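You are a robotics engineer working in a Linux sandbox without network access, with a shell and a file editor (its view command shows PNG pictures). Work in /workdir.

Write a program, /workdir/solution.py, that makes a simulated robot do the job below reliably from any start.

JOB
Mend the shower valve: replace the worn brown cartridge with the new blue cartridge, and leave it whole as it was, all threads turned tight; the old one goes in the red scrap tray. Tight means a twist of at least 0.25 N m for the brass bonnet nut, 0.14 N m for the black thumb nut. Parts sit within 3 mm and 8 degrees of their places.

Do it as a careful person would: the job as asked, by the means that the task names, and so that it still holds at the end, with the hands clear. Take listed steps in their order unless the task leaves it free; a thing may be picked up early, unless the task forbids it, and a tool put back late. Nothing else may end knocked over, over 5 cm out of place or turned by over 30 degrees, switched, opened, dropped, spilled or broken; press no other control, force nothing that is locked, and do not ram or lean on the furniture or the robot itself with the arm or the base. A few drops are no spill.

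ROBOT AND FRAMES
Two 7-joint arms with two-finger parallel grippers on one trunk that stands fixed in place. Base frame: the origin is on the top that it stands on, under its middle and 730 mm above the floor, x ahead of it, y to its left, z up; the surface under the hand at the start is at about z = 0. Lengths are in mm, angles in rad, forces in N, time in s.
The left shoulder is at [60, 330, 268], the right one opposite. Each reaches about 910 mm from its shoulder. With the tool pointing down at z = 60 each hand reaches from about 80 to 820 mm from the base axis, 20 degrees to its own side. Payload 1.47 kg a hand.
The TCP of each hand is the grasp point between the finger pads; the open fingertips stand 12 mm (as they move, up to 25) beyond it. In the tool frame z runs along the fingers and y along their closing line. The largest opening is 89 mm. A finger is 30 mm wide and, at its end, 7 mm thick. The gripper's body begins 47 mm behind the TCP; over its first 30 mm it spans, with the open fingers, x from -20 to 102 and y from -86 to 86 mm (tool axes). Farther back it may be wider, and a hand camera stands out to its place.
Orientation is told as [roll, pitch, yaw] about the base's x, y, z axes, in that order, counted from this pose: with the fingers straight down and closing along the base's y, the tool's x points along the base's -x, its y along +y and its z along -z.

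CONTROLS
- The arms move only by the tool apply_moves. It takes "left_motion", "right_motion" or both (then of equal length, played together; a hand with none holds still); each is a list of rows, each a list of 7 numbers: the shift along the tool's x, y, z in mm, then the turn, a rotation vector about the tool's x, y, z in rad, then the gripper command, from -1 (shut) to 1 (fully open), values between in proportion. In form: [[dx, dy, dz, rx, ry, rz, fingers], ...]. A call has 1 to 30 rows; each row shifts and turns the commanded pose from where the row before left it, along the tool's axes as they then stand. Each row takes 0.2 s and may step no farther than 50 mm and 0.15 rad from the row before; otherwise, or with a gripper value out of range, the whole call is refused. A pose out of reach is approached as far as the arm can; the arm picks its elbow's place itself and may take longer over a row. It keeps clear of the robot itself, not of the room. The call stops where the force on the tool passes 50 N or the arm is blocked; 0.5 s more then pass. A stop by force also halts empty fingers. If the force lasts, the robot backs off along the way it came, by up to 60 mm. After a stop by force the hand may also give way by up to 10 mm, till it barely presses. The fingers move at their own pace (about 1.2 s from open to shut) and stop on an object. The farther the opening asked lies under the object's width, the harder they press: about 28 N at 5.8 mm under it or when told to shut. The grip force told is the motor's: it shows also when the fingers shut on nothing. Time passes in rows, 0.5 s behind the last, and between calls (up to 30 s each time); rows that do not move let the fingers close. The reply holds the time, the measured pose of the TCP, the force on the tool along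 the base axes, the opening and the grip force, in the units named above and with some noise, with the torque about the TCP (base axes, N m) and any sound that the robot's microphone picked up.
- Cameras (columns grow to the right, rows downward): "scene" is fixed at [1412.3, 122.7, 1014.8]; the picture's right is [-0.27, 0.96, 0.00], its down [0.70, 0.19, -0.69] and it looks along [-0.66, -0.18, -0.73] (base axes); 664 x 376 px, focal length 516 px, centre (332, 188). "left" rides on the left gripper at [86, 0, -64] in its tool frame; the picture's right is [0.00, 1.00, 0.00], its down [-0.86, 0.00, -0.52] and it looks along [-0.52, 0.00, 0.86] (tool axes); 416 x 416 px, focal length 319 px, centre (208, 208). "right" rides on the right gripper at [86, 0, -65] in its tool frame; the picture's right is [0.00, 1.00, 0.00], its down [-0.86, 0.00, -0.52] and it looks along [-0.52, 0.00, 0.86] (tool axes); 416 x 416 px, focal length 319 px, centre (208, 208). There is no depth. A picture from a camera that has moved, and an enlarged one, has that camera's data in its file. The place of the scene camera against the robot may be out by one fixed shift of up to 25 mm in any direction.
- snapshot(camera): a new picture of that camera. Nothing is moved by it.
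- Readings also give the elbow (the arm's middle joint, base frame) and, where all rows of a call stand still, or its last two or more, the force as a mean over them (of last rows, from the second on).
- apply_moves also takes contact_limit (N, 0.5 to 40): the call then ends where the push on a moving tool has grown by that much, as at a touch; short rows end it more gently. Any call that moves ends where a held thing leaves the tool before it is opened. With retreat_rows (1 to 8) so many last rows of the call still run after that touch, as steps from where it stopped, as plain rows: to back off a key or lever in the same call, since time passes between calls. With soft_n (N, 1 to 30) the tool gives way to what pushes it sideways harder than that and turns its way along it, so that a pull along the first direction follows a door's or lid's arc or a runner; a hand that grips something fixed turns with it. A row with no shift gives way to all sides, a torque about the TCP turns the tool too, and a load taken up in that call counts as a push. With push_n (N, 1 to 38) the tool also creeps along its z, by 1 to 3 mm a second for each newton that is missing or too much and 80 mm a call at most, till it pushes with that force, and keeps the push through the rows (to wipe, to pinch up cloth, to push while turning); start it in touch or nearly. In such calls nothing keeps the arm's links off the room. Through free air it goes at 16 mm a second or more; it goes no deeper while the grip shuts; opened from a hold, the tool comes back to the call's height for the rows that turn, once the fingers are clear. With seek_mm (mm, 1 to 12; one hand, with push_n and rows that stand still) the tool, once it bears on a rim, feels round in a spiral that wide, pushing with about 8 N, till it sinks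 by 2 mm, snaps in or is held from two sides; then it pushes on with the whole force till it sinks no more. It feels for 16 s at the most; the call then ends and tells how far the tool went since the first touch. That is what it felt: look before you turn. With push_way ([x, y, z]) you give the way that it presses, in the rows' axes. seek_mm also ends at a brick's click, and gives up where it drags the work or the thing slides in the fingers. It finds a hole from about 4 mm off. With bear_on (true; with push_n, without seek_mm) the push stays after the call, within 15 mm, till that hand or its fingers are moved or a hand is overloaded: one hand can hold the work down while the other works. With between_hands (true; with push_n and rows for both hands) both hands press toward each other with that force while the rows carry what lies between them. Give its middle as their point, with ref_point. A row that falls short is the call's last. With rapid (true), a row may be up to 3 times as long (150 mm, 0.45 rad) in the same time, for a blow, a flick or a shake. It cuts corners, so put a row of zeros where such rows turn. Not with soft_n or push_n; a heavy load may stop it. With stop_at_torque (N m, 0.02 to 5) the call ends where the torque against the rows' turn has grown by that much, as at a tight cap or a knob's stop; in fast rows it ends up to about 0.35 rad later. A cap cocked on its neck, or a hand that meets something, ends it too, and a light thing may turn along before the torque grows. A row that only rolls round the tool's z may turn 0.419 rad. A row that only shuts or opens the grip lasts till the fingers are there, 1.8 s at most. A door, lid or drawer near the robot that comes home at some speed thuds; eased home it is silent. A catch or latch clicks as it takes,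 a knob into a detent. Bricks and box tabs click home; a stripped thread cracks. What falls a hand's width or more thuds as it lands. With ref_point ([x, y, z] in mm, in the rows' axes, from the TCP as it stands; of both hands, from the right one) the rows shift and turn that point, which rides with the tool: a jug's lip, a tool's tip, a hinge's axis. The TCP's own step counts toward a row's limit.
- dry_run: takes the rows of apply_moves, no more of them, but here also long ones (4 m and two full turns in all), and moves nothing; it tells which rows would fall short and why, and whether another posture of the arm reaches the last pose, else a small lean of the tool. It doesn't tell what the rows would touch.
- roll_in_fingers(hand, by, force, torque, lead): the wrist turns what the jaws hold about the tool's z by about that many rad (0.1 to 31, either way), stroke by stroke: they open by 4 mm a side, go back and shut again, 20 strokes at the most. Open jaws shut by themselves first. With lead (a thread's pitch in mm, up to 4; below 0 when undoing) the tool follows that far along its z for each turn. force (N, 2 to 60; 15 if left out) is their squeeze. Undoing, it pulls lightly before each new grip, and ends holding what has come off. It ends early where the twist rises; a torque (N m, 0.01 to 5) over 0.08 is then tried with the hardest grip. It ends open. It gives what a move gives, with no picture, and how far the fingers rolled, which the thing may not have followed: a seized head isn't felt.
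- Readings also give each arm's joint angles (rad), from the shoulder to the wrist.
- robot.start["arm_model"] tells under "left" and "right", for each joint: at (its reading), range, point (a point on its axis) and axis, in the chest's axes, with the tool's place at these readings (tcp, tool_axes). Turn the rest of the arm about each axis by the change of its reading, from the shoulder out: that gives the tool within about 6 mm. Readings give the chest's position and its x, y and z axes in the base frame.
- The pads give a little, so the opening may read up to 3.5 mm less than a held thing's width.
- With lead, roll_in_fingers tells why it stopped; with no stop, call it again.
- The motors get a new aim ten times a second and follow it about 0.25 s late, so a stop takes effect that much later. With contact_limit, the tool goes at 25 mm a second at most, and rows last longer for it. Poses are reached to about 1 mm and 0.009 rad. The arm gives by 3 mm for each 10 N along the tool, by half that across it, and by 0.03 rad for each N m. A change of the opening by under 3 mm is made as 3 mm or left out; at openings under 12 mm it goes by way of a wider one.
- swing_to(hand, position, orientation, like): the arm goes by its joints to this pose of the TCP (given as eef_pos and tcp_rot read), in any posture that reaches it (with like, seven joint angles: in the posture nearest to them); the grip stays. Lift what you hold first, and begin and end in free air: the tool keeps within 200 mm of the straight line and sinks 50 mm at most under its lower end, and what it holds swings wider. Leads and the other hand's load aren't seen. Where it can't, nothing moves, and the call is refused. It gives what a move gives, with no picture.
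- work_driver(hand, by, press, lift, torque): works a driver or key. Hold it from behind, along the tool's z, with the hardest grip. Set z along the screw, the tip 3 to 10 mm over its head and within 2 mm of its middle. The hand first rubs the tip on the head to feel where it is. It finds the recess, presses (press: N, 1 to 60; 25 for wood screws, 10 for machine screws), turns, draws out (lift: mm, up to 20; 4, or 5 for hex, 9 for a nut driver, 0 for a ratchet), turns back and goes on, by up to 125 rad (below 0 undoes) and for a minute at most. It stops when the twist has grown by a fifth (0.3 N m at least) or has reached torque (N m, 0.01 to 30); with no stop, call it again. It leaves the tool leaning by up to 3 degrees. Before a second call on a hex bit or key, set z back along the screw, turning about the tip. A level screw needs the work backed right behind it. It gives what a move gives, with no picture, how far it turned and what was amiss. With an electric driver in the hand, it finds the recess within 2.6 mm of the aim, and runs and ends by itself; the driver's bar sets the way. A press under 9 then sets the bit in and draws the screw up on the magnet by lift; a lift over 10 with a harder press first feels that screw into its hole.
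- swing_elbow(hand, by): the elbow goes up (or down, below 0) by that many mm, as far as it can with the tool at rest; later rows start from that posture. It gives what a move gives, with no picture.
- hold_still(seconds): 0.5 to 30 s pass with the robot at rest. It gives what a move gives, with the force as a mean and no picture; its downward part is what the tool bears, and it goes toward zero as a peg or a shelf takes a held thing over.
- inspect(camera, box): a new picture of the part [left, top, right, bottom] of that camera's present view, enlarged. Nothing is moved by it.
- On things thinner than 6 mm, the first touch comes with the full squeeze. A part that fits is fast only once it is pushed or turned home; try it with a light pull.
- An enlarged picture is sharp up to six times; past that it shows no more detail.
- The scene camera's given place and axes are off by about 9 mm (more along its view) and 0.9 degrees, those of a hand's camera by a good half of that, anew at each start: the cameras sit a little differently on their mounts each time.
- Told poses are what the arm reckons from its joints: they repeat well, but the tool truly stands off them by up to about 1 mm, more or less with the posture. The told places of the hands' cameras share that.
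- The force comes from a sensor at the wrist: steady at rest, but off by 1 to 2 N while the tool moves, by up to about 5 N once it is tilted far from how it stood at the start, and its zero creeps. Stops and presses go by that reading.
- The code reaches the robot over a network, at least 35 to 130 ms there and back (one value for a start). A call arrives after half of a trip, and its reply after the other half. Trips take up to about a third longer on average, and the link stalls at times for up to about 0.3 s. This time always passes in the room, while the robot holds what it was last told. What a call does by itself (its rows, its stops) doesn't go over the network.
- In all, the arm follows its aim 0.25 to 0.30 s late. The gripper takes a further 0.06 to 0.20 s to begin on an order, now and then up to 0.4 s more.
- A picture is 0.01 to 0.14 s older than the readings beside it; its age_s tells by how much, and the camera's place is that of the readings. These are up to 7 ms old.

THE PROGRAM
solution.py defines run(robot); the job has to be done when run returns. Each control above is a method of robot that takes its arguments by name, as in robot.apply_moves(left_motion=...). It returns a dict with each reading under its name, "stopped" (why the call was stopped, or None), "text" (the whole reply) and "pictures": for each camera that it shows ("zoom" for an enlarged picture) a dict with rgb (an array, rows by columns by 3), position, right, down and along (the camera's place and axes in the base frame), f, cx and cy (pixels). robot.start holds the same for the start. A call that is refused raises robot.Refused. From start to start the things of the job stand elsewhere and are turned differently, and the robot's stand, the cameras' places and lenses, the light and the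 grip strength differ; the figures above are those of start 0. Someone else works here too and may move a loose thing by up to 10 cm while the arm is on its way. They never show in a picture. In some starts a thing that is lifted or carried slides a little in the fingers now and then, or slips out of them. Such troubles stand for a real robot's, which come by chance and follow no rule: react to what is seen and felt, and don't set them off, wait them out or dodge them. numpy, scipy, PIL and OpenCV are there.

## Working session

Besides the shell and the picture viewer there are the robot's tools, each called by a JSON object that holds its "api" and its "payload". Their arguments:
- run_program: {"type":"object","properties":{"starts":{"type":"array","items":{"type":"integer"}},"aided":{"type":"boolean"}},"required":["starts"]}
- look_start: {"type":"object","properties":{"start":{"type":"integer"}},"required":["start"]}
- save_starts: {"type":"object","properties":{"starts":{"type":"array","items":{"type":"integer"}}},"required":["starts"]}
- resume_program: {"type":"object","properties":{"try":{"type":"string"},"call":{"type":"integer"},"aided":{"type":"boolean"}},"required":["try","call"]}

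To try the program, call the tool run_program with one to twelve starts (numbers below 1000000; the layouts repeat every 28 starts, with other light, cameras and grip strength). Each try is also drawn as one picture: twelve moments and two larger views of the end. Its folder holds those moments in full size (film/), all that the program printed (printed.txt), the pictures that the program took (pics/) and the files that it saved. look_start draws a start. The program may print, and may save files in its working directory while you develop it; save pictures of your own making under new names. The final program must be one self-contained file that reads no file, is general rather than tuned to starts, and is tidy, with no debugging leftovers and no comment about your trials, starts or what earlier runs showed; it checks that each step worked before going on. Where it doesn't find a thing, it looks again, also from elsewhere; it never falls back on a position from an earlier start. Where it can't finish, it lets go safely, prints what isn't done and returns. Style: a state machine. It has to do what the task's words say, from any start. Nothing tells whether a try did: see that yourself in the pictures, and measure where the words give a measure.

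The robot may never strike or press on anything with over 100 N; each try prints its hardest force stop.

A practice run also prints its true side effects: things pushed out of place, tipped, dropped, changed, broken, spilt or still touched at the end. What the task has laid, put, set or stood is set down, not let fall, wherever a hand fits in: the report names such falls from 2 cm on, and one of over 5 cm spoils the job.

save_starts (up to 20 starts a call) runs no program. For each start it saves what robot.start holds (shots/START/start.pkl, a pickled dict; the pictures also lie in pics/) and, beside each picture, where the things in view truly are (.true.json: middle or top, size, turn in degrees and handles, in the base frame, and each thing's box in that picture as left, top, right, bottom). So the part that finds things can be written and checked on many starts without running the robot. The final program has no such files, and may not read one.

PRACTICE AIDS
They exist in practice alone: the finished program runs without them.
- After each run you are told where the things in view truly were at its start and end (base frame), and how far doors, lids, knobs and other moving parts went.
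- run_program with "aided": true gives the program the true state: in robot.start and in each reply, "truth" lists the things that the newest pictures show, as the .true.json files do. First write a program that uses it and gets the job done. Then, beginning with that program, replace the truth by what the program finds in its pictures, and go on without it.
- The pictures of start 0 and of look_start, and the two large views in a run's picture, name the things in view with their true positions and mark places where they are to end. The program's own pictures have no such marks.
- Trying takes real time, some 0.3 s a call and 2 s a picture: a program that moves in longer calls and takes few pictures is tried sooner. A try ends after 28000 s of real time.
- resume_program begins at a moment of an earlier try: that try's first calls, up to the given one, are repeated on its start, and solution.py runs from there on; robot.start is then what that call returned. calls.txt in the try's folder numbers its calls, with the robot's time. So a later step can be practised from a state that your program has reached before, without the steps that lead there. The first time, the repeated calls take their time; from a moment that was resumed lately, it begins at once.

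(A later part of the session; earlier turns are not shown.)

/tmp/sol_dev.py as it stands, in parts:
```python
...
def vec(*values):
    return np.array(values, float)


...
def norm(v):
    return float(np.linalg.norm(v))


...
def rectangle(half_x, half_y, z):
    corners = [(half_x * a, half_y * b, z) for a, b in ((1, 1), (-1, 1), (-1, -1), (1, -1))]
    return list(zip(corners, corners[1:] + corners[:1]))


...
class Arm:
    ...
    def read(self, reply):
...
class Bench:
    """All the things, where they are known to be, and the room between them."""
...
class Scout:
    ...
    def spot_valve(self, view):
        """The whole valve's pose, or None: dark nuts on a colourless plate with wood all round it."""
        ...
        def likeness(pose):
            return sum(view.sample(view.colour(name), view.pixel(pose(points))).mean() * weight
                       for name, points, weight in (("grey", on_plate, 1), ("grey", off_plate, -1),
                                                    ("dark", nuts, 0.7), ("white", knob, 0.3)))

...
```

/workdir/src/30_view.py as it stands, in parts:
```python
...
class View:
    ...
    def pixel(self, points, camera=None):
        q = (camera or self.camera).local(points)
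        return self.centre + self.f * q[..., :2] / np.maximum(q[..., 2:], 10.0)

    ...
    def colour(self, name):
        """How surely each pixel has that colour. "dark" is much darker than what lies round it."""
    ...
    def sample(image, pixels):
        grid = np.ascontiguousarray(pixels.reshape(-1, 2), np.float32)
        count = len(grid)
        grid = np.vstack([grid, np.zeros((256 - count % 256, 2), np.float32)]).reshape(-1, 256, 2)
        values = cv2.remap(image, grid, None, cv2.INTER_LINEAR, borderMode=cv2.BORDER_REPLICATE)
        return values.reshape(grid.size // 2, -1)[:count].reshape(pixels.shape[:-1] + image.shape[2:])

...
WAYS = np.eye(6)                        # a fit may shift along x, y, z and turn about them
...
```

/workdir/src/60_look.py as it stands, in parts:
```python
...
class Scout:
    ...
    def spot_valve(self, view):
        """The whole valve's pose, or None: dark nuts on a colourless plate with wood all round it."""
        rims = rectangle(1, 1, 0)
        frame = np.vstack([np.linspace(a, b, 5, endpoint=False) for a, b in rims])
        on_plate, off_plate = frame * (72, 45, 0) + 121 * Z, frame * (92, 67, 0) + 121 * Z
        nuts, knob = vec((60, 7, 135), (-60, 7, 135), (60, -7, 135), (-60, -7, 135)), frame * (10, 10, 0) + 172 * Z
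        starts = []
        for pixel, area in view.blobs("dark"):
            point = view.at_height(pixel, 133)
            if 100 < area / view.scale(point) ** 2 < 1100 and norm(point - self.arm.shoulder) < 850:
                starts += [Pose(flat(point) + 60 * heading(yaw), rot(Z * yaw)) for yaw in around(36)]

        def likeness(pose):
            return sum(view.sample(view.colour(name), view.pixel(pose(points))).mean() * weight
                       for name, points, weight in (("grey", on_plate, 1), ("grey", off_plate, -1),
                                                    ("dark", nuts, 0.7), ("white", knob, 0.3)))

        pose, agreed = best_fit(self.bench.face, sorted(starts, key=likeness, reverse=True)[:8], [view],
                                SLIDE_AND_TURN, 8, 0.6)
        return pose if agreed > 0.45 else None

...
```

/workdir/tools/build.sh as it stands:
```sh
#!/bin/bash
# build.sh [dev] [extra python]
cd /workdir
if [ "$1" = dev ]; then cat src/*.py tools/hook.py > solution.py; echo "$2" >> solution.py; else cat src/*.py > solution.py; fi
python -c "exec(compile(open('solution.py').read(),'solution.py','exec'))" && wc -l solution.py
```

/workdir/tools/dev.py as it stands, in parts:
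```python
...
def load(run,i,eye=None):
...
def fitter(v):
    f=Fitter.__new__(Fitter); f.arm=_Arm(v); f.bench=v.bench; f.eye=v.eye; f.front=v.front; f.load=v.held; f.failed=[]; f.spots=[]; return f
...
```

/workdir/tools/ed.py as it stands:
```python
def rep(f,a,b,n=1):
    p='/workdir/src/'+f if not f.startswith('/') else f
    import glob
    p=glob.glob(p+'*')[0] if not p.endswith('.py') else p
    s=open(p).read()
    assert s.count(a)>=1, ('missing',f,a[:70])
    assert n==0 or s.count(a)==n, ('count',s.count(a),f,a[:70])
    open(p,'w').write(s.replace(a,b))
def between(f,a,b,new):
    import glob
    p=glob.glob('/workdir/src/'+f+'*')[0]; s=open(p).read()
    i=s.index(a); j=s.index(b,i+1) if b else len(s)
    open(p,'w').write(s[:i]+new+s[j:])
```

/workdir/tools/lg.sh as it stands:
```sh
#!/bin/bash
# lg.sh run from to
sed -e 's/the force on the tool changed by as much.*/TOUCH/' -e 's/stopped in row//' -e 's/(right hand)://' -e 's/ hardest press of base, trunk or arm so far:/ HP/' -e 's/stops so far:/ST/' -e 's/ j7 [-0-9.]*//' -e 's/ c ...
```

```bash
cd /workdir/tools; cat > t2.py <<'E'
exec(open('dev.py').read())
import os
rims = rectangle(1, 1, 0)
frame = np.vstack([np.linspace(a, b, 5, endpoint=False) for a, b in rims])
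on_plate, off_plate = frame * (72, 45, 0) + 121 * Z, frame * (92, 67, 0) + 121 * Z
nuts, knob = vec((60, 7, 135), (-60, 7, 135), (60, -7, 135), (-60, -7, 135)), frame * (10, 10, 0) + 172 * Z
_bf=best_fit
def best_fit(*a):
    global A,P
    r=_bf(*a); P,A=r; return r
for d in sorted(glob.glob('/workdir/runs/02[012]_*')):
    run=os.path.basename(d); v0=load(run,0); out=[]
    T=[t for t in (v0.truth or []) if t['name']=='shower valve']
    for i in range(10 if run in('022_start3','022_start6') else 3):
        v=load(run,i,v0.eye); T=T or [t for t in v.truth if t['name']=='shower valve']
        f=fitter(v); f.bench=Bench(); t=time.time(); p=f.spot_valve(v)
        if P is None: out.append('-'); continue
        view=v
        lk=sum(view.sample(view.colour(name), view.pixel(P(points))).mean() * weight
                       for name, points, weight in (("grey", on_plate, 1), ("grey", off_plate, -1),
                                                    ("dark", nuts, 0.7), ("white", knob, 0.3)))
        q,a2=_bf(f.bench.face,[P],[v],WAYS,4)
        out.append(f'[{A:.2f} {a2:.2f} L{lk:.2f} {norm(P.p[:2]-T[0]["centre"][:2]):.0f}]')
    print(run,*out)
E
python t2.py
```

```text
020_start4 [0.69 0.77 L1.67 3] [0.58 0.81 L1.81 5] [0.57 0.80 L1.75 4]
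020_start8 [0.73 0.73 L1.94 8] [0.72 0.72 L2.00 6] [0.72 0.74 L1.96 6]
021_start0 [0.72 0.78 L2.00 6] [0.68 0.73 L2.00 6] [0.70 0.78 L2.00 8]
021_start4 [0.69 0.76 L1.67 4] [0.57 0.82 L1.81 4] [0.56 0.79 L1.75 4]
021_start5 [0.62 0.78 L1.89 7] [0.41 0.78 L2.00 6] [0.43 0.49 L1.99 6]
021_start8 [0.73 0.72 L1.94 9] [0.72 0.71 L2.00 6] [0.72 0.73 L1.96 5]
022_start1 [0.49 0.77 L1.89 6] [0.46 0.76 L2.00 3] [0.43 0.78 L1.91 3]
022_start10 [0.81 0.85 L1.82 5] [0.64 0.78 L2.00 4] [0.62 0.80 L1.91 4]
022_start11 [0.78 0.80 L1.71 2] [0.76 0.77 L1.96 2] [0.79 0.80 L1.87 3]
022_start12 [0.78 0.78 L1.90 2] [0.68 0.78 L1.95 2] [0.70 0.79 L1.97 2]
022_start13 [0.72 0.80 L2.00 7] [0.62 0.76 L2.00 6] [0.64 0.79 L1.94 6]
022_start14 [0.80 0.80 L1.98 1] [0.77 0.78 L2.00 1] [0.78 0.83 L2.00 2]
022_start15 [0.78 0.82 L2.00 2] [0.76 0.80 L2.00 1] [0.81 0.83 L2.00 1]
022_start2 [0.78 0.83 L1.99 2] [0.70 0.79 L2.00 4] [0.74 0.84 L1.99 4]
022_start3 [0.47 0.77 L1.97 5] [0.45 0.44 L0.48 803] [0.65 0.82 L1.97 14] [0.28 0.28 L0.71 366] [0.61 0.78 L1.32 13] [0.28 0.30 L0.50 400] [0.33 0.35 L0.89 449] [0.43 0.44 L0.60 781] [0.66 0.83 L1.97 14] [0.65 0.82 L1.96 14]
022_start6 [0.50 0.85 L1.97 5] [0.47 0.47 L1.10 13] [0.42 0.48 L1.20 6] [0.34 0.36 L0.76 466] [0.29 0.29 L0.50 623] [0.44 0.44 L0.67 661] [0.30 0.30 L0.68 138] [0.38 0.78 L1.96 5] [0.46 0.44 L0.27 755] [0.49 0.84 L1.96 4]
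022_start7 [0.78 0.78 L1.99 5] [0.72 0.73 L2.00 4] [0.77 0.78 L1.95 6]
022_start9 [0.81 0.84 L1.92 4] [0.75 0.78 L1.99 4] [0.80 0.81 L1.95 4]
```

```bash
cd /workdir; python - <<'E'
exec(open('/workdir/tools/ed.py').read())
rep('60',"return pose if agreed > 0.45 else None","return pose if agreed > 0.35 and likeness(pose) > 1 else None")
E
tools/build.sh dev "DEV['tmax']=2000"
```

```text
1816 solution.py
```

{"api": "run_program", "payload": {"starts": [3,4,6,16,17,18,19,20,23,24,26,5], "aided": true}}

```text
start 3: the program ran to its end; ended at 1794 s after 440 calls; force stops 0; side effects: none; picture: runs/023_start3/film.png
truly, at the start (base frame, mm): new blue cartridge middle [519.0, 232.0, 60.0], turned 153.0 degrees; white shower knob middle [453.0, 35.0, 155.0], turned 45.0 degrees; nickel cover plate middle [453.0, 35.0, 127.0], turned 45.0 degrees; black thumb nut middle [410.0, -7.0, 128.0], turned 45.0 degrees; black thumb nut middle [495.0, 78.0, 128.0], turned 45.0 degrees; red scrap tray top [623.0, 272.0, 16.0], turned -58.0 degrees; leaflet middle [227.0, 259.0, 133.0], turned 50.0 degrees; shower valve middle [453.0, 35.0, 74.0], turned 45.0 degrees; red scrap tray middle [623.0, 272.0, 27.0], turned -58.0 degrees; shower valve board middle [488.0, 0.0, 12.0], turned 45.0 degrees
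truly, at the end (base frame, mm): new blue cartridge middle [447.0, 33.0, 107.0], turned -177.0 degrees; white shower knob middle [447.0, 33.0, 155.0], turned 46.0 degrees; nickel cover plate middle [447.0, 33.0, 127.0], turned 55.0 degrees; black thumb nut middle [413.0, -17.0, 128.0], turned -158.0 degrees; black thumb nut middle [481.0, 82.0, 128.0], turned -159.0 degrees; worn brown cartridge middle [627.0, 278.0, 30.0], turned -178.0 degrees; red scrap tray top [623.0, 272.0, 16.0], turned -58.0 degrees; shower valve middle [447.0, 33.0, 74.0], turned 55.0 degrees; shower valve board middle [488.0, 0.0, 12.0], turned 45.0 degrees; leaflet middle [227.0, 259.0, 133.0], turned 50.0 degrees; red scrap tray middle [623.0, 272.0, 27.0], turned -58.0 degrees
1   0.  ] tilt0.0@0 yaw55.5 0.64)
    fit (v57) (P[447.72  32.41 139.05] tilt0.0@0 yaw55.5 0.75)
== finish [] call 439 t1791 wall3851
    #440 t1794 apply4 [475.7, 14.5, 329.5] [-0.003, -0.002, 2.358] F [0.2, 1.2, -0.4] gap 0.0 j7 1.503
                                                                                                    
                                                                                                    
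                                                                                                    
                                                                                                    
                                                                                                    
                                                                                                    
                                                                                                    
                                                                                                    
                                                                                                    
                                                                                                    
                                                                                                    
                                                                                                    
                                                                                                    
                                                                                                    
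                                                                                                    
                                                                                                    
                                                                                                    
                                                                                                    
                                                                                                    
                                                                                                    
                                                                                                    
                                                                                                    

END calls 440 t 1793.8 wall 3853 cpu 24

start 4: the program ran to its end; ended at 1379 s after 392 calls; force stops 0; side effects: none; picture: runs/023_start4/film.png
truly, at the start (base frame, mm): new blue cartridge middle [462.0, 204.0, 60.0], turned -68.0 degrees; white shower knob middle [382.0, 35.0, 155.0], turned 45.0 degrees; nickel cover plate middle [382.0, 35.0, 127.0], turned 45.0 degrees; black thumb nut middle [424.0, 78.0, 128.0], turned 45.0 degrees; red scrap tray top [672.0, 170.0, 16.0], turned 45.0 degrees; leaflet middle [245.0, 177.0, 162.0], turned 73.0 degrees; red scrap tray middle [672.0, 170.0, 27.0], turned 45.0 degrees; shower valve middle [382.0, 35.0, 74.0], turned 45.0 degrees
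truly, at the end (base frame, mm): new blue cartridge middle [383.0, 35.0, 107.0], turned -68.0 degrees; white shower knob middle [383.0, 35.0, 155.0], turned 45.0 degrees; nickel cover plate middle [383.0, 35.0, 127.0], turned 45.0 degrees; black thumb nut middle [341.0, -8.0, 128.0], turned -158.0 degrees; black thumb nut middle [425.0, 77.0, 128.0], turned -158.0 degrees; worn brown cartridge middle [675.0, 165.0, 30.0], turned 165.0 degrees; red scrap tray top [672.0, 170.0, 16.0], turned 45.0 degrees; shower valve middle [383.0, 35.0, 74.0], turned 45.0 degrees; leaflet middle [243.0, 179.0, 161.0], turned 73.0 degrees; shower valve board middle [417.0, 0.0, 12.0], turned 45.0 degrees; red scrap tray middle [672.0, 170.0, 27.0], turned 45.0 degrees
 34.85   0.  ] tilt0.0@0 yaw45.3 0.69)
    fit (v48) (P[382.97  34.85 139.66] tilt0.0@0 yaw45.3 0.79)
== finish [] call 391 t1376 wall3028
    #392 t1379 apply4 [400.0, 13.1, 330.2] [0.0, 0.002, 2.36] F [0.7, -0.5, 0.7] gap 0.0 j7 1.576
                                                                                                    
                                                                                                    
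                                                                                                    
                                                                                                    
                                                                                                    
                                                                                                    
                                                                                                    
                                                                                                    
                                                                                                    
                                                                                                    
                                                                                                    
                                                                                                    
                                                                                                    
                                                                                                    
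                                                                                                    
                                                                                                    
                                                                                                    
                                                                                                    
                                                                                                    
                                                                                                    
                                                                                                    
                                                                                                    

END calls 392 t 1378.8 wall 3030 cpu 19

start 6: the program ran to its end; ended at 870 s after 255 calls; force stops 0; side effects: none; picture: runs/023_start6/film.png
truly, at the start (base frame, mm): new blue cartridge middle [650.0, 97.0, 60.0], turned 46.0 degrees; white shower knob middle [594.0, -106.0, 155.0], turned 45.0 degrees; nickel cover plate middle [594.0, -106.0, 127.0], turned 45.0 degrees; black thumb nut middle [552.0, -148.0, 128.0], turned 45.0 degrees; black thumb nut middle [636.0, -64.0, 128.0], turned 45.0 degrees; red scrap tray top [884.0, 28.0, 16.0], turned 45.0 degrees; leaflet middle [400.0, 93.0, 133.0], turned 47.0 degrees; shower valve middle [594.0, -106.0, 74.0], turned 45.0 degrees
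truly, at the end (base frame, mm): new blue cartridge middle [650.0, 97.0, 60.0], turned 46.0 degrees; white shower knob middle [692.0, -198.0, 29.0], turned 45.0 degrees; brass bonnet nut middle [565.0, -326.0, 25.0], turned -9.0 degrees; nickel cover plate middle [409.0, -226.0, 21.0], turned 45.0 degrees; black thumb nut middle [622.0, -269.0, 19.0], turned -113.0 degrees; black thumb nut middle [510.0, -270.0, 19.0], turned -112.0 degrees; worn brown cartridge middle [721.0, -142.0, 60.0], turned 56.0 degrees; red scrap tray top [884.0, 28.0, 16.0], turned 45.0 degrees; shower valve middle [594.0, -106.0, 74.0], turned 46.0 degrees; shower valve board middle [629.0, -141.0, 12.0], turned 45.0 degrees; light bulb middle [-14.0, 622.0, 202.0], turned 135.0 degrees; red scrap tray middle [884.0, 28.0, 27.0], turned 45.0 degrees; leaflet middle [400.0, 93.0, 133.0], turned 47.0 degrees
ss bonnet nut
Not done: fit on, cover plate
Not done: fit on, black thumb nut
Not done: fit on, black thumb nut
Not done: fit on, knob
    #255 t870 apply8 [672.1, -154.4, 330.1] [0.003, 0.002, 2.363] F [0.2, -0.8, 0.6] gap 24.8 j7 1.091
                                                                                                    
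                                                                                                    
                                                                                                    
                                                                                                    
                                                                                                    
                                                                                                    
                                                                                                    
                                                                                                    
                                                                                                    
                                                                                                    
                                                                                                    
                                                                                                    
                                                                                                    
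                                                                                                    
                                                                                                    
                                                                                                    
                                                                                                    
                                                                                                    
                                                                                                    
                                                                                                    
                                                                                                    
                                                                                                    

END calls 255 t 870.4 wall 1890 cpu 17

start 16: the program ran to its end; ended at 1590 s after 395 calls; force stops 0; side effects: none; picture: runs/023_start16/film.png
truly, at the start (base frame, mm): new blue cartridge middle [500.0, 101.0, 60.0], turned 81.0 degrees; white shower knob middle [488.0, -71.0, 155.0], turned 45.0 degrees; nickel cover plate middle [488.0, -71.0, 127.0], turned 45.0 degrees; black thumb nut middle [445.0, -113.0, 128.0], turned 45.0 degrees; black thumb nut middle [530.0, -28.0, 128.0], turned 45.0 degrees; red scrap tray top [778.0, 64.0, 16.0], turned 45.0 degrees; leaflet middle [307.0, 122.0, 133.0], turned 46.0 degrees; shower valve middle [488.0, -71.0, 74.0], turned 45.0 degrees; shower valve board middle [523.0, -106.0, 12.0], turned 45.0 degrees
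truly, at the end (base frame, mm): new blue cartridge middle [485.0, -72.0, 107.0], turned 82.0 degrees; white shower knob middle [485.0, -72.0, 155.0], turned 45.0 degrees; nickel cover plate middle [485.0, -72.0, 127.0], turned 49.0 degrees; black thumb nut middle [446.0, -118.0, 128.0], turned -113.0 degrees; black thumb nut middle [524.0, -26.0, 128.0], turned 170.0 degrees; worn brown cartridge middle [785.0, 75.0, 30.0], turned 169.0 degrees; red scrap tray top [778.0, 64.0, 16.0], turned 45.0 degrees; shower valve middle [485.0, -72.0, 74.0], turned 50.0 degrees; shower valve board middle [523.0, -106.0, 12.0], turned 45.0 degrees; leaflet middle [307.0, 122.0, 133.0], turned 46.0 degrees; red scrap tray middle [778.0, 64.0, 27.0], turned 45.0 degrees
   0.  ] tilt0.0@0 yaw49.5 0.71)
    fit (v48) (P[484.74 -72.15 139.28] tilt0.0@0 yaw49.5 0.83)
== finish [] call 394 t1587 wall3335
    #395 t1590 apply4 [511.4, -96.3, 329.9] [-0.005, 0.003, 2.354] F [-0.2, 0.3, -0.3] gap 0.0 j7 1.272
                                                                                                    
                                                                                                    
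                                                                                                    
                                                                                                    
                                                                                                    
                                                                                                    
                                                                                                    
                                                                                                    
                                                                                                    
                                                                                                    
                                                                                                    
                                                                                                    
                                                                                                    
                                                                                                    
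                                                                                                    
                                                                                                    
                                                                                                    
                                                                                                    
                                                                                                    
                                                                                                    
                                                                                                    
                                                                                                    

END calls 395 t 1589.6 wall 3337 cpu 19

start 17: the program ran to its end; ended at 826 s after 257 calls; force stops 0; side effects: none; picture: runs/023_start17/film.png
truly, at the start (base frame, mm): new blue cartridge middle [571.0, 33.0, 60.0], turned -11.0 degrees; white shower knob middle [594.0, -106.0, 155.0], turned 45.0 degrees; nickel cover plate middle [594.0, -106.0, 127.0], turned 45.0 degrees; black thumb nut middle [552.0, -148.0, 128.0], turned 45.0 degrees; black thumb nut middle [636.0, -64.0, 128.0], turned 45.0 degrees; red scrap tray top [884.0, 28.0, 16.0], turned 45.0 degrees; leaflet middle [388.0, 94.0, 133.0], turned 43.0 degrees; shower valve middle [594.0, -106.0, 74.0], turned 45.0 degrees; shower valve board middle [629.0, -141.0, 12.0], turned 45.0 degrees
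truly, at the end (base frame, mm): new blue cartridge middle [571.0, 33.0, 60.0], turned -10.0 degrees; white shower knob middle [692.0, -197.0, 29.0], turned 45.0 degrees; brass bonnet nut middle [565.0, -326.0, 25.0], turned 72.0 degrees; nickel cover plate middle [410.0, -226.0, 21.0], turned 45.0 degrees; black thumb nut middle [622.0, -268.0, 19.0], turned -112.0 degrees; black thumb nut middle [509.0, -268.0, 19.0], turned -157.0 degrees; worn brown cartridge middle [720.0, -142.0, 60.0], turned 45.0 degrees; red scrap tray top [884.0, 28.0, 16.0], turned 45.0 degrees; shower valve middle [594.0, -106.0, 74.0], turned 45.0 degrees; shower valve board middle [629.0, -141.0, 12.0], turned 45.0 degrees; light bulb middle [-14.0, 622.0, 202.0], turned 135.0 degrees; red scrap tray middle [884.0, 28.0, 27.0], turned 45.0 degrees; leaflet middle [388.0, 94.0, 133.0], turned 43.0 degrees
ass bonnet nut
Not done: fit on, cover plate
Not done: fit on, black thumb nut
Not done: fit on, black thumb nut
Not done: fit on, knob
    #257 t826 apply8 [672.4, -155.5, 329.5] [0.01, 0.007, 2.351] F [0.9, -0.4, 0.0] gap 24.8 j7 1.105
                                                                                                    
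                                                                                                    
                                                                                                    
                                                                                                    
                                                                                                    
                                                                                                    
                                                                                                    
                                                                                                    
                                                                                                    
                                                                                                    
                                                                                                    
                                                                                                    
                                                                                                    
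                                                                                                    
                                                                                                    
                                                                                                    
                                                                                                    
                                                                                                    
                                                                                                    
                                                                                                    
                                                                                                    
                                                                                                    

END calls 257 t 825.5 wall 1779 cpu 14

start 18: the program ran to its end; ended at 1433 s after 429 calls; force stops 0; side effects: none; picture: runs/023_start18/film.png
truly, at the start (base frame, mm): new blue cartridge middle [615.0, 116.0, 60.0], turned 51.0 degrees; white shower knob middle [523.0, -106.0, 155.0], turned 45.0 degrees; nickel cover plate middle [523.0, -106.0, 127.0], turned 45.0 degrees; black thumb nut middle [481.0, -148.0, 128.0], turned 45.0 degrees; black thumb nut middle [566.0, -64.0, 128.0], turned 45.0 degrees; red scrap tray top [813.0, 28.0, 16.0], turned 45.0 degrees; leaflet middle [348.0, 71.0, 133.0], turned 44.0 degrees; shower valve middle [523.0, -106.0, 74.0], turned 45.0 degrees; shower valve board middle [559.0, -141.0, 12.0], turned 45.0 degrees
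truly, at the end (base frame, mm): new blue cartridge middle [523.0, -106.0, 107.0], turned 22.0 degrees; white shower knob middle [523.0, -106.0, 155.0], turned 44.0 degrees; nickel cover plate middle [523.0, -106.0, 127.0], turned 45.0 degrees; black thumb nut middle [481.0, -149.0, 128.0], turned 5.0 degrees; black thumb nut middle [566.0, -64.0, 128.0], turned -158.0 degrees; worn brown cartridge middle [813.0, 29.0, 30.0], turned 165.0 degrees; red scrap tray top [813.0, 28.0, 16.0], turned 45.0 degrees; shower valve middle [523.0, -106.0, 74.0], turned 45.0 degrees; shower valve board middle [559.0, -141.0, 12.0], turned 45.0 degrees; leaflet middle [348.0, 71.0, 133.0], turned 44.0 degrees; red scrap tray middle [813.0, 28.0, 27.0], turned 45.0 degrees
0.  ] tilt0.0@0 yaw44.9 0.67)
    fit (v54) (P[ 523.74 -106.69  139.28] tilt0.0@0 yaw44.9 0.79)
== finish [] call 428 t1430 wall3027
    #429 t1433 apply4 [552.6, -134.7, 329.9] [-0.007, 0.004, 2.36] F [-0.6, 0.3, -0.3] gap 0.0 j7 1.162
                                                                                                    
                                                                                                    
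                                                                                                    
                                                                                                    
                                                                                                    
                                                                                                    
                                                                                                    
                                                                                                    
                                                                                                    
                                                                                                    
                                                                                                    
                                                                                                    
                                                                                                    
                                                                                                    
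                                                                                                    
                                                                                                    
                                                                                                    
                                                                                                    
                                                                                                    
                                                                                                    
                                                                                                    
                                                                                                    

END calls 429 t 1432.6 wall 3029 cpu 23

start 19: the program ran to its end; ended at 1418 s after 399 calls; force stops 0; side effects: none; picture: runs/023_start19/film.png
truly, at the start (base frame, mm): new blue cartridge middle [369.0, 164.0, 60.0], turned 53.0 degrees; white shower knob middle [382.0, 35.0, 155.0], turned 45.0 degrees; nickel cover plate middle [382.0, 35.0, 127.0], turned 45.0 degrees; black thumb nut middle [339.0, -7.0, 128.0], turned 45.0 degrees; black thumb nut middle [424.0, 78.0, 128.0], turned 45.0 degrees; red scrap tray top [561.0, 151.0, 16.0], turned -31.0 degrees; red scrap tray middle [561.0, 151.0, 27.0], turned -31.0 degrees; leaflet middle [194.0, 221.0, 133.0], turned 46.0 degrees; shower valve middle [382.0, 35.0, 74.0], turned 45.0 degrees; shower valve board middle [417.0, 0.0, 12.0], turned 45.0 degrees
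truly, at the end (base frame, mm): new blue cartridge middle [382.0, 35.0, 107.0], turned 24.0 degrees; white shower knob middle [382.0, 35.0, 155.0], turned 45.0 degrees; nickel cover plate middle [382.0, 35.0, 127.0], turned 45.0 degrees; black thumb nut middle [339.0, -8.0, 128.0], turned -150.0 degrees; black thumb nut middle [424.0, 77.0, 128.0], turned -158.0 degrees; worn brown cartridge middle [561.0, 149.0, 30.0], turned -152.0 degrees; red scrap tray top [561.0, 151.0, 16.0], turned -32.0 degrees; shower valve middle [382.0, 35.0, 74.0], turned 45.0 degrees; shower valve board middle [417.0, 0.0, 12.0], turned 45.0 degrees; red scrap tray middle [561.0, 151.0, 27.0], turned -32.0 degrees; leaflet middle [194.0, 221.0, 133.0], turned 46.0 degrees
 35.64   0.  ] tilt0.0@0 yaw45.4 0.71)
    fit (v53) (P[380.7   35.64 139.1 ] tilt0.0@0 yaw45.4 0.70)
== finish [] call 398 t1416 wall3094
    #399 t1418 apply4 [402.1, 19.1, 331.2] [0.0, 0.005, 2.363] F [0.1, 0.2, 0.0] gap 0.0 j7 1.583
                                                                                                    
                                                                                                    
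                                                                                                    
                                                                                                    
                                                                                                    
                                                                                                    
                                                                                                    
                                                                                                    
                                                                                                    
                                                                                                    
                                                                                                    
                                                                                                    
                                                                                                    
                                                                                                    
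                                                                                                    
                                                                                                    
                                                                                                    
                                                                                                    
                                                                                                    
                                                                                                    
                                                                                                    
                                                                                                    

END calls 399 t 1418.2 wall 3096 cpu 21

start 20: the program ran to its end; ended at 833 s after 251 calls; force stops 0; side effects: none; picture: runs/023_start20/film.png
truly, at the start (base frame, mm): new blue cartridge middle [660.0, 82.0, 60.0], turned -136.0 degrees; white shower knob middle [594.0, -106.0, 155.0], turned 45.0 degrees; brass bonnet nut middle [594.0, -106.0, 101.0], turned 45.0 degrees; nickel cover plate middle [594.0, -106.0, 127.0], turned 45.0 degrees; black thumb nut middle [552.0, -148.0, 128.0], turned 45.0 degrees; black thumb nut middle [636.0, -64.0, 128.0], turned 45.0 degrees; red scrap tray top [884.0, 28.0, 16.0], turned 45.0 degrees; leaflet middle [378.0, 105.0, 133.0], turned 43.0 degrees; shower valve middle [594.0, -106.0, 74.0], turned 45.0 degrees; shower valve board middle [629.0, -141.0, 12.0], turned 45.0 degrees
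truly, at the end (base frame, mm): new blue cartridge middle [660.0, 82.0, 60.0], turned -136.0 degrees; white shower knob middle [691.0, -197.0, 29.0], turned 45.0 degrees; brass bonnet nut middle [564.0, -326.0, 25.0], turned 36.0 degrees; nickel cover plate middle [409.0, -225.0, 21.0], turned 45.0 degrees; black thumb nut middle [621.0, -268.0, 19.0], turned -157.0 degrees; black thumb nut middle [508.0, -268.0, 19.0], turned -113.0 degrees; worn brown cartridge middle [720.0, -143.0, 60.0], turned 47.0 degrees; red scrap tray top [884.0, 28.0, 16.0], turned 45.0 degrees; shower valve middle [594.0, -106.0, 74.0], turned 45.0 degrees; shower valve board middle [629.0, -141.0, 12.0], turned 45.0 degrees; light bulb middle [-14.0, 622.0, 202.0], turned 135.0 degrees; radio tuning knob middle [56.0, 760.0, 206.0], turned to 0.0 degrees (shut 0.0, open 270.0); red scrap tray middle [884.0, 28.0, 27.0], turned 45.0 degrees
truly, parts that move: radio tuning knob turns from 0 (shut) to 270 (open) degrees: 0 at the start, 0 to 0 on the way, 0 at the end
bonnet nut
Not done: fit on, cover plate
Not done: fit on, black thumb nut
Not done: fit on, black thumb nut
Not done: fit on, knob
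    #251 t832 apply8 [671.9, -157.0, 329.8] [-0.002, -0.009, 2.349] F [-0.3, 0.1, -0.1] gap 24.8 j7 1.098
                                                                                                    
                                                                                                    
                                                                                                    
                                                                                                    
                                                                                                    
                                                                                                    
                                                                                                    
                                                                                                    
                                                                                                    
                                                                                                    
                                                                                                    
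                                                                                                    
                                                                                                    
                                                                                                    
                                                                                                    
                                                                                                    
                                                                                                    
                                                                                                    
                                                                                                    
                                                                                                    
                                                                                                    
                                                                                                    

END calls 251 t 832.5 wall 1834 cpu 14

start 23: the program ran to its end; ended at 1379 s after 384 calls; force stops 0; side effects: none; picture: runs/023_start23/film.png
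truly, at the start (base frame, mm): new blue cartridge middle [473.0, -19.0, 60.0], turned -70.0 degrees; white shower knob middle [523.0, -106.0, 155.0], turned 45.0 degrees; nickel cover plate middle [523.0, -106.0, 127.0], turned 45.0 degrees; black thumb nut middle [481.0, -149.0, 128.0], turned 45.0 degrees; black thumb nut middle [566.0, -64.0, 128.0], turned 45.0 degrees; red scrap tray top [694.0, 158.0, 16.0], turned 79.0 degrees; leaflet middle [340.0, 77.0, 133.0], turned 45.0 degrees; shower valve middle [523.0, -106.0, 74.0], turned 45.0 degrees; shower valve board middle [559.0, -141.0, 12.0], turned 45.0 degrees
truly, at the end (base frame, mm): new blue cartridge middle [524.0, -106.0, 107.0], turned -35.0 degrees; white shower knob middle [524.0, -106.0, 155.0], turned 45.0 degrees; nickel cover plate middle [524.0, -106.0, 127.0], turned 45.0 degrees; black thumb nut middle [481.0, -148.0, 128.0], turned -112.0 degrees; black thumb nut middle [566.0, -63.0, 128.0], turned -159.0 degrees; worn brown cartridge middle [681.0, 168.0, 30.0], turned -175.0 degrees; red scrap tray top [694.0, 158.0, 16.0], turned 79.0 degrees; shower valve middle [524.0, -106.0, 74.0], turned 45.0 degrees; shower valve board middle [559.0, -141.0, 12.0], turned 45.0 degrees; leaflet middle [340.0, 77.0, 133.0], turned 45.0 degrees; red scrap tray middle [694.0, 158.0, 27.0], turned 79.0 degrees
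 0. ] tilt0.0@0 yaw44.7 0.70)
    fit (v48) (P[ 523.9  -105.8   139.33] tilt0.0@0 yaw44.7 0.76)
== finish [] call 383 t1377 wall3018
    #384 t1379 apply4 [545.8, -125.6, 329.3] [0.002, 0.001, 2.354] F [-0.7, 1.4, -0.6] gap 0.0 j7 1.189
                                                                                                    
                                                                                                    
                                                                                                    
                                                                                                    
                                                                                                    
                                                                                                    
                                                                                                    
                                                                                                    
                                                                                                    
                                                                                                    
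                                                                                                    
                                                                                                    
                                                                                                    
                                                                                                    
                                                                                                    
                                                                                                    
                                                                                                    
                                                                                                    
                                                                                                    
                                                                                                    
                                                                                                    
                                                                                                    

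END calls 384 t 1378.9 wall 3020 cpu 20

start 24: the program ran to its end; ended at 822 s after 251 calls; force stops 0; side effects: none; picture: runs/023_start24/film.png
truly, at the start (base frame, mm): new blue cartridge middle [517.0, -28.0, 60.0], turned 89.0 degrees; white shower knob middle [594.0, -106.0, 155.0], turned 45.0 degrees; brass bonnet nut middle [594.0, -106.0, 101.0], turned 45.0 degrees; nickel cover plate middle [594.0, -106.0, 127.0], turned 45.0 degrees; black thumb nut middle [552.0, -148.0, 128.0], turned 45.0 degrees; black thumb nut middle [636.0, -64.0, 128.0], turned 45.0 degrees; red scrap tray top [884.0, 28.0, 16.0], turned 45.0 degrees; leaflet middle [405.0, 83.0, 133.0], turned 49.0 degrees; shower valve middle [594.0, -106.0, 74.0], turned 45.0 degrees; shower valve board middle [629.0, -141.0, 12.0], turned 45.0 degrees
truly, at the end (base frame, mm): new blue cartridge middle [517.0, -28.0, 60.0], turned 89.0 degrees; white shower knob middle [693.0, -199.0, 29.0], turned 45.0 degrees; brass bonnet nut middle [567.0, -324.0, 25.0], turned 39.0 degrees; nickel cover plate middle [411.0, -225.0, 21.0], turned 45.0 degrees; black thumb nut middle [623.0, -268.0, 19.0], turned -112.0 degrees; black thumb nut middle [509.0, -268.0, 19.0], turned -158.0 degrees; worn brown cartridge middle [723.0, -143.0, 60.0], turned 47.0 degrees; red scrap tray top [884.0, 28.0, 16.0], turned 45.0 degrees; shower valve middle [593.0, -106.0, 74.0], turned 45.0 degrees; shower valve board middle [629.0, -141.0, 12.0], turned 45.0 degrees; light bulb middle [-14.0, 622.0, 202.0], turned 135.0 degrees; red scrap tray middle [884.0, 28.0, 27.0], turned 45.0 degrees; leaflet middle [405.0, 83.0, 133.0], turned 49.0 degrees
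 bonnet nut
Not done: fit on, cover plate
Not done: fit on, black thumb nut
Not done: fit on, black thumb nut
Not done: fit on, knob
    #251 t822 apply8 [665.5, -159.7, 328.5] [0.003, 0.002, 2.351] F [-0.2, -0.2, -0.7] gap 24.7 j7 1.098
                                                                                                    
                                                                                                    
                                                                                                    
                                                                                                    
                                                                                                    
                                                                                                    
                                                                                                    
                                                                                                    
                                                                                                    
                                                                                                    
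                                                                                                    
                                                                                                    
                                                                                                    
                                                                                                    
                                                                                                    
                                                                                                    
                                                                                                    
                                                                                                    
                                                                                                    
                                                                                                    
                                                                                                    
                                                                                                    

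END calls 251 t 822.1 wall 1823 cpu 14

start 26: the program ran to its end; ended at 1434 s after 397 calls; force stops 0; side effects: none; picture: runs/023_start26/film.png
truly, at the start (base frame, mm): new blue cartridge middle [459.0, 55.0, 40.0], turned 153.0 degrees; white shower knob middle [523.0, -106.0, 155.0], turned 45.0 degrees; brass bonnet nut middle [523.0, -106.0, 101.0], turned 45.0 degrees; nickel cover plate middle [523.0, -106.0, 127.0], turned 45.0 degrees; black thumb nut middle [481.0, -148.0, 128.0], turned 45.0 degrees; black thumb nut middle [566.0, -64.0, 128.0], turned 45.0 degrees; red scrap tray top [813.0, 28.0, 16.0], turned 45.0 degrees; leaflet middle [340.0, 77.0, 133.0], turned 45.0 degrees; shower valve middle [523.0, -106.0, 74.0], turned 45.0 degrees; shower valve board middle [559.0, -141.0, 12.0], turned 45.0 degrees
truly, at the end (base frame, mm): new blue cartridge middle [523.0, -105.0, 107.0], turned 56.0 degrees; white shower knob middle [523.0, -106.0, 155.0], turned 45.0 degrees; brass bonnet nut middle [523.0, -106.0, 101.0], turned 179.0 degrees; nickel cover plate middle [523.0, -106.0, 127.0], turned 45.0 degrees; black thumb nut middle [480.0, -148.0, 128.0], turned -157.0 degrees; black thumb nut middle [565.0, -63.0, 128.0], turned -112.0 degrees; worn brown cartridge middle [821.0, 37.0, 30.0], turned 165.0 degrees; red scrap tray top [813.0, 28.0, 16.0], turned 45.0 degrees; shower valve middle [523.0, -106.0, 74.0], turned 45.0 degrees; shower valve board middle [559.0, -141.0, 12.0], turned 45.0 degrees; leaflet middle [340.0, 77.0, 133.0], turned 45.0 degrees; red scrap tray middle [813.0, 28.0, 27.0], turned 45.0 degrees
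 0.  ] tilt0.0@0 yaw44.7 0.73)
    fit (v50) (P[ 523.31 -105.79  139.09] tilt0.0@0 yaw44.7 0.80)
== finish [] call 396 t1431 wall3016
    #397 t1434 apply4 [544.9, -125.8, 329.8] [-0.005, 0.0, 2.358] F [0.3, -0.1, -0.4] gap 0.0 j7 0.737
                                                                                                    
                                                                                                    
                                                                                                    
                                                                                                    
                                                                                                    
                                                                                                    
                                                                                                    
                                                                                                    
                                                                                                    
                                                                                                    
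                                                                                                    
                                                                                                    
                                                                                                    
                                                                                                    
                                                                                                    
                                                                                                    
                                                                                                    
                                                                                                    
                                                                                                    
                                                                                                    
                                                                                                    
                                                                                                    

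END calls 397 t 1433.8 wall 3018 cpu 20

start 5: the program ran to its end; ended at 1417 s after 385 calls; force stops 0; side effects: none; picture: runs/023_start5/film.png
truly, at the start (base frame, mm): new blue cartridge middle [592.0, 84.0, 60.0], turned -175.0 degrees; white shower knob middle [523.0, -106.0, 155.0], turned 45.0 degrees; nickel cover plate middle [523.0, -106.0, 127.0], turned 45.0 degrees; black thumb nut middle [481.0, -148.0, 128.0], turned 45.0 degrees; black thumb nut middle [566.0, -64.0, 128.0], turned 45.0 degrees; red scrap tray top [709.0, 27.0, 16.0], turned -21.0 degrees; leaflet middle [337.0, 84.0, 133.0], turned 46.0 degrees; shower valve middle [523.0, -106.0, 74.0], turned 45.0 degrees; shower valve board middle [559.0, -141.0, 12.0], turned 45.0 degrees
truly, at the end (base frame, mm): new blue cartridge middle [523.0, -106.0, 107.0], turned -176.0 degrees; white shower knob middle [523.0, -106.0, 155.0], turned 45.0 degrees; nickel cover plate middle [522.0, -106.0, 127.0], turned 46.0 degrees; black thumb nut middle [481.0, -149.0, 128.0], turned -112.0 degrees; black thumb nut middle [564.0, -63.0, 128.0], turned -158.0 degrees; worn brown cartridge middle [727.0, 38.0, 30.0], turned 67.0 degrees; red scrap tray top [709.0, 27.0, 16.0], turned -21.0 degrees; shower valve middle [522.0, -106.0, 74.0], turned 46.0 degrees; shower valve board middle [559.0, -141.0, 12.0], turned 45.0 degrees; leaflet middle [337.0, 84.0, 133.0], turned 46.0 degrees; red scrap tray middle [709.0, 27.0, 27.0], turned -21.0 degrees; radio tuning knob middle [-14.0, 760.0, 206.0], turned to 0.0 degrees (shut 0.0, open 270.0)
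truly, parts that move: radio tuning knob turns from 0 (shut) to 270 (open) degrees: 0 at the start, 0 to 0 on the way, 0 at the end
   0.  ] tilt0.0@0 yaw45.8 0.64)
    fit (v48) (P[ 522.55 -106.3   139.16] tilt0.0@0 yaw45.8 0.67)
== finish [] call 384 t1415 wall3073
    #385 t1417 apply4 [544.1, -121.3, 329.2] [-0.002, 0.0, 2.36] F [0.1, -1.0, 1.9] gap 0.0 j7 1.192
                                                                                                    
                                                                                                    
                                                                                                    
                                                                                                    
                                                                                                    
                                                                                                    
                                                                                                    
                                                                                                    
                                                                                                    
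                                                                                                    
                                                                                                    
                                                                                                    
                                                                                                    
                                                                                                    
                                                                                                    
                                                                                                    
                                                                                                    
                                                                                                    
                                                                                                    
                                                                                                    
                                                                                                    
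                                                                                                    

END calls 385 t 1417.3 wall 3076 cpu 19
```

```bash
cd /workdir; for s in 3 4 5 6 16 17 18 19 20 23 24 26; do echo "--- $s"; grep -E "^[a-z_]+, .*: |Traceback|Error" runs/023_start$s/printed.txt | sort | uniq -c | cut -c1-200; done; tools/lg.sh 023_start17 "== scrap" "== put_aside" | head -50
```

```text
--- 3
      1 pick_up, knob: the fingers shut to 59 mm, not on it
      1 turn_upright, new cartridge: the fingers touched something on the way in
--- 4
--- 5
--- 6
     10 scrap, worn cartridge: the hand cannot get at the tray
--- 16
--- 17
     10 scrap, worn cartridge: the hand cannot get at the tray
--- 18
      1 park, black thumb nut: it slipped out of the fingers
      1 turn_upright, new cartridge: the fingers touched something on the way in
--- 19
      1 pick_up, brass bonnet nut: the fingers touched something on the way in
--- 20
     10 scrap, worn cartridge: the hand cannot get at the tray
--- 23
--- 24
     10 scrap, worn cartridge: the hand cannot get at the tray
--- 26
== scrap [worn cartridge] call 157 t700 wall1563
 #158 t702 apply8 [737.7, 4.9, 268.1] [-0.489, 0.185, 2.316] F [0.4, -0.9, -1.2] gap 10.0
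 v17 T bluecar [571, 33, 60] 0; showekno [692, -197, 29] 0; coverpla [410, -226, 21] 0; thumbnut [622, -268, 19] 0; thumbnut [509, -268, 19] 0; browncar [752, 11, 241] 30; scraptra [884, 28, 16] ; scraptra [884, 28, 27] 
 fit_tray [884.84 31.73 27. ] -> True
 v18 T bluecar [571, 33, 60] 0; showekno [692, -197, 29] 0; coverpla [410, -226, 21] 0; thumbnut [622, -268, 19] 0; thumbnut [509, -268, 19] 0; browncar [752, 11, 242] 30; scraptra [884, 28, 16] ; scraptra [884, 28, 27] 
 fit (v18) (P[773.68 20.25 200.31] tilt30.0@-157 yaw48.5 0.90)
 fit (v18) (P[773.6 20.14 200.33] tilt29.9@-156 yaw48.5 0.91)
 grip [ 0.45 0.01 78.19] tilt [-0.06 0.03] spin -90.2
scrap, worn cartridge: the hand cannot get at the tray
== back_off [worn cartridge] call 160 t702 wall1571
 #161 t704 apply3c [737.7, 5.3, 279.7] [-0.489, 0.185, 2.316] F [0.3, -1.1, -1.3] gap 10.0
== scrap [worn cartridge] call 161 t704 wall1573
 #162 t705 apply1 [739.4, 3.7, 267.3] [-0.497, 0.187, 2.306] F [0.3, -0.7, -0.9] gap 10.0
 v19 T bluecar [571, 33, 60] 0; showekno [692, -197, 29] 0; coverpla [410, -226, 21] 0; thumbnut [622, -268, 19] 0; thumbnut [509, -268, 19] 0; browncar [754, 10, 241] 30; scraptra [884, 28, 16] ; scraptra [884, 28, 27] 
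 fit_tray [885.88 30.31 27. ] -> True
 v20 T bluecar [571, 33, 60] 0; showekno [692, -197, 29] 0; coverpla [410, -226, 21] 0; thumbnut [622, -268, 19] 0; thumbnut [509, -268, 19] 0; browncar [754, 10, 241] 30; scraptra [884, 28, 16] ; scraptra [884, 28, 27] 
 fit (v20) (P[775.94 18.88 199.82] tilt30.3@-157 yaw48.0 0.91)
 fit (v20) (P[775.94 18.89 199.78] tilt30.3@-157 yaw48.0 0.91)
 grip [ 0.46 0.03 78.26] tilt [-0.11 0.01] spin -90.1
scrap, worn cartridge: the hand cannot get at the tray
== back_off [worn cartridge] call 164 t705 wall1576
 #165 t707 apply3c [738.8, 3.8, 279.4] [-0.497, 0.187, 2.306] F [0.4, -0.6, -1.9] gap 10.0
== put_aside [worn cartridge] call 165 t707 wall1579
== scrap [worn cartridge] call 178 t726 wall1609
 #179 t729 apply7 [737.9, 2.3, 268.1] [-0.497, 0.183, 2.311] F [0.2, -0.2, -1.4] gap 10.0
 #180 t730 apply1 [739.1, 2.8, 267.7] [-0.496, 0.183, 2.311] F [0.4, -0.7, -1.1] gap 10.0
 v22 T bluecar [571, 33, 60] 0; showekno [692, -197, 29] 0; coverpla [410, -226, 21] 0; thumbnut [622, -268, 19] 0; thumbnut [509, -268, 19] 0; browncar [753, 9, 242] 30; scraptra [884, 28, 16] ; scraptra [884, 28, 27] 0
 fit_tray [885.75 30.28 27. ] -> True
 v23 T bluecar [571, 33, 60] 0; showekno [692, -197, 29] 0; coverpla [410, -226, 21] 0; thumbnut [622, -268, 19] 0; thumbnut [509, -268, 19] 0; browncar [753, 9, 242] 30; scraptra [884, 28, 16] ; scraptra [884, 28, 27] 0
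 fit (v23) (P[775.08 18.2 200.94] tilt30.3@-156 yaw48.2 0.90)
 fit (v23) (P[775.06 18.17 200.99] tilt30.3@-156 yaw48.2 0.91)
 grip [ 0.55 -0.13 77.32] tilt [-0.07 0.18] spin -90.1
scrap, worn cartridge: the hand cannot get at the tray
== back_off [worn cartridge] call 182 t730 wall1617
 #183 t733 apply3c [738.6, 3.6, 279.0] [-0.496, 0.183, 2.311] F [0.2, -0.5, -1.3] gap 10.0
== scrap [worn cartridge] call 183 t733 wall1621
 #184 t734 apply1 [738.9, 4.0, 266.8] [-0.485, 0.188, 2.313] F [0.1, -0.4, -0.8] gap 10.0
 v24 T bluecar [571, 33, 60] 0; showekno [692, -197, 29] 0; coverpla [410, -226, 21] 0; thumbnut [622, -268, 19] 0; thumbnut [509, -268, 19] 0; browncar [753, 9, 241] 30; scraptra [884, 28, 16] ; scraptra [884, 28, 27] 0
 fit_tray [885.85 30.2 27. ] -> True
 v25 T bluecar [571, 33, 60] 0; showekno [692, -197, 29] 0; coverpla [410, -226, 21] 0; thumbnut [622, -268, 19] 0; thumbnut [509, -268, 19] 0; browncar [753, 9, 241] 30; scraptra [884, 28, 16] ; scraptra [884, 28, 27] 0
 fit (v25) (P[774.57 18.64 199.72] tilt29.9@-157 yaw48.2 0.91)
 fit (v25) (P[774.56 18.64 199.64] tilt29.8@-157 yaw48.2 0.91)
 grip [ 0.53 -0.08 77.43] tilt [-0.16 0.12] spin -90.0
scrap, worn cartridge: the hand cannot get at the tray
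== back_off [worn cartridge] call 186 t734 wall1624
 #187 t735 apply3c [739.0, 3.6, 278.9] [-0.485, 0.188, 2.313] F [0.3, -0.2, -1.3] gap 10.0
== put_aside [worn cartridge] call 187 t735 wall1626
== scrap [worn cartridge] call 199 t753 wall1655
 #200 t755 apply7 [739.1, 3.5, 266.2] [-0.489, 0.19, 2.311] F [0.1, -0.6, -1.2] gap 10.0
 v27 T bluecar [571, 33, 60] 0; showekno [692, -197, 29] 0; coverpla [410, -226, 21] 0; thumbnut [622, -268, 19] 0; thumbnut [509, -268, 19] 0; browncar [753, 11, 240] 30; scraptra [884, 28, 16] ; scraptra [884, 28, 27] 
```

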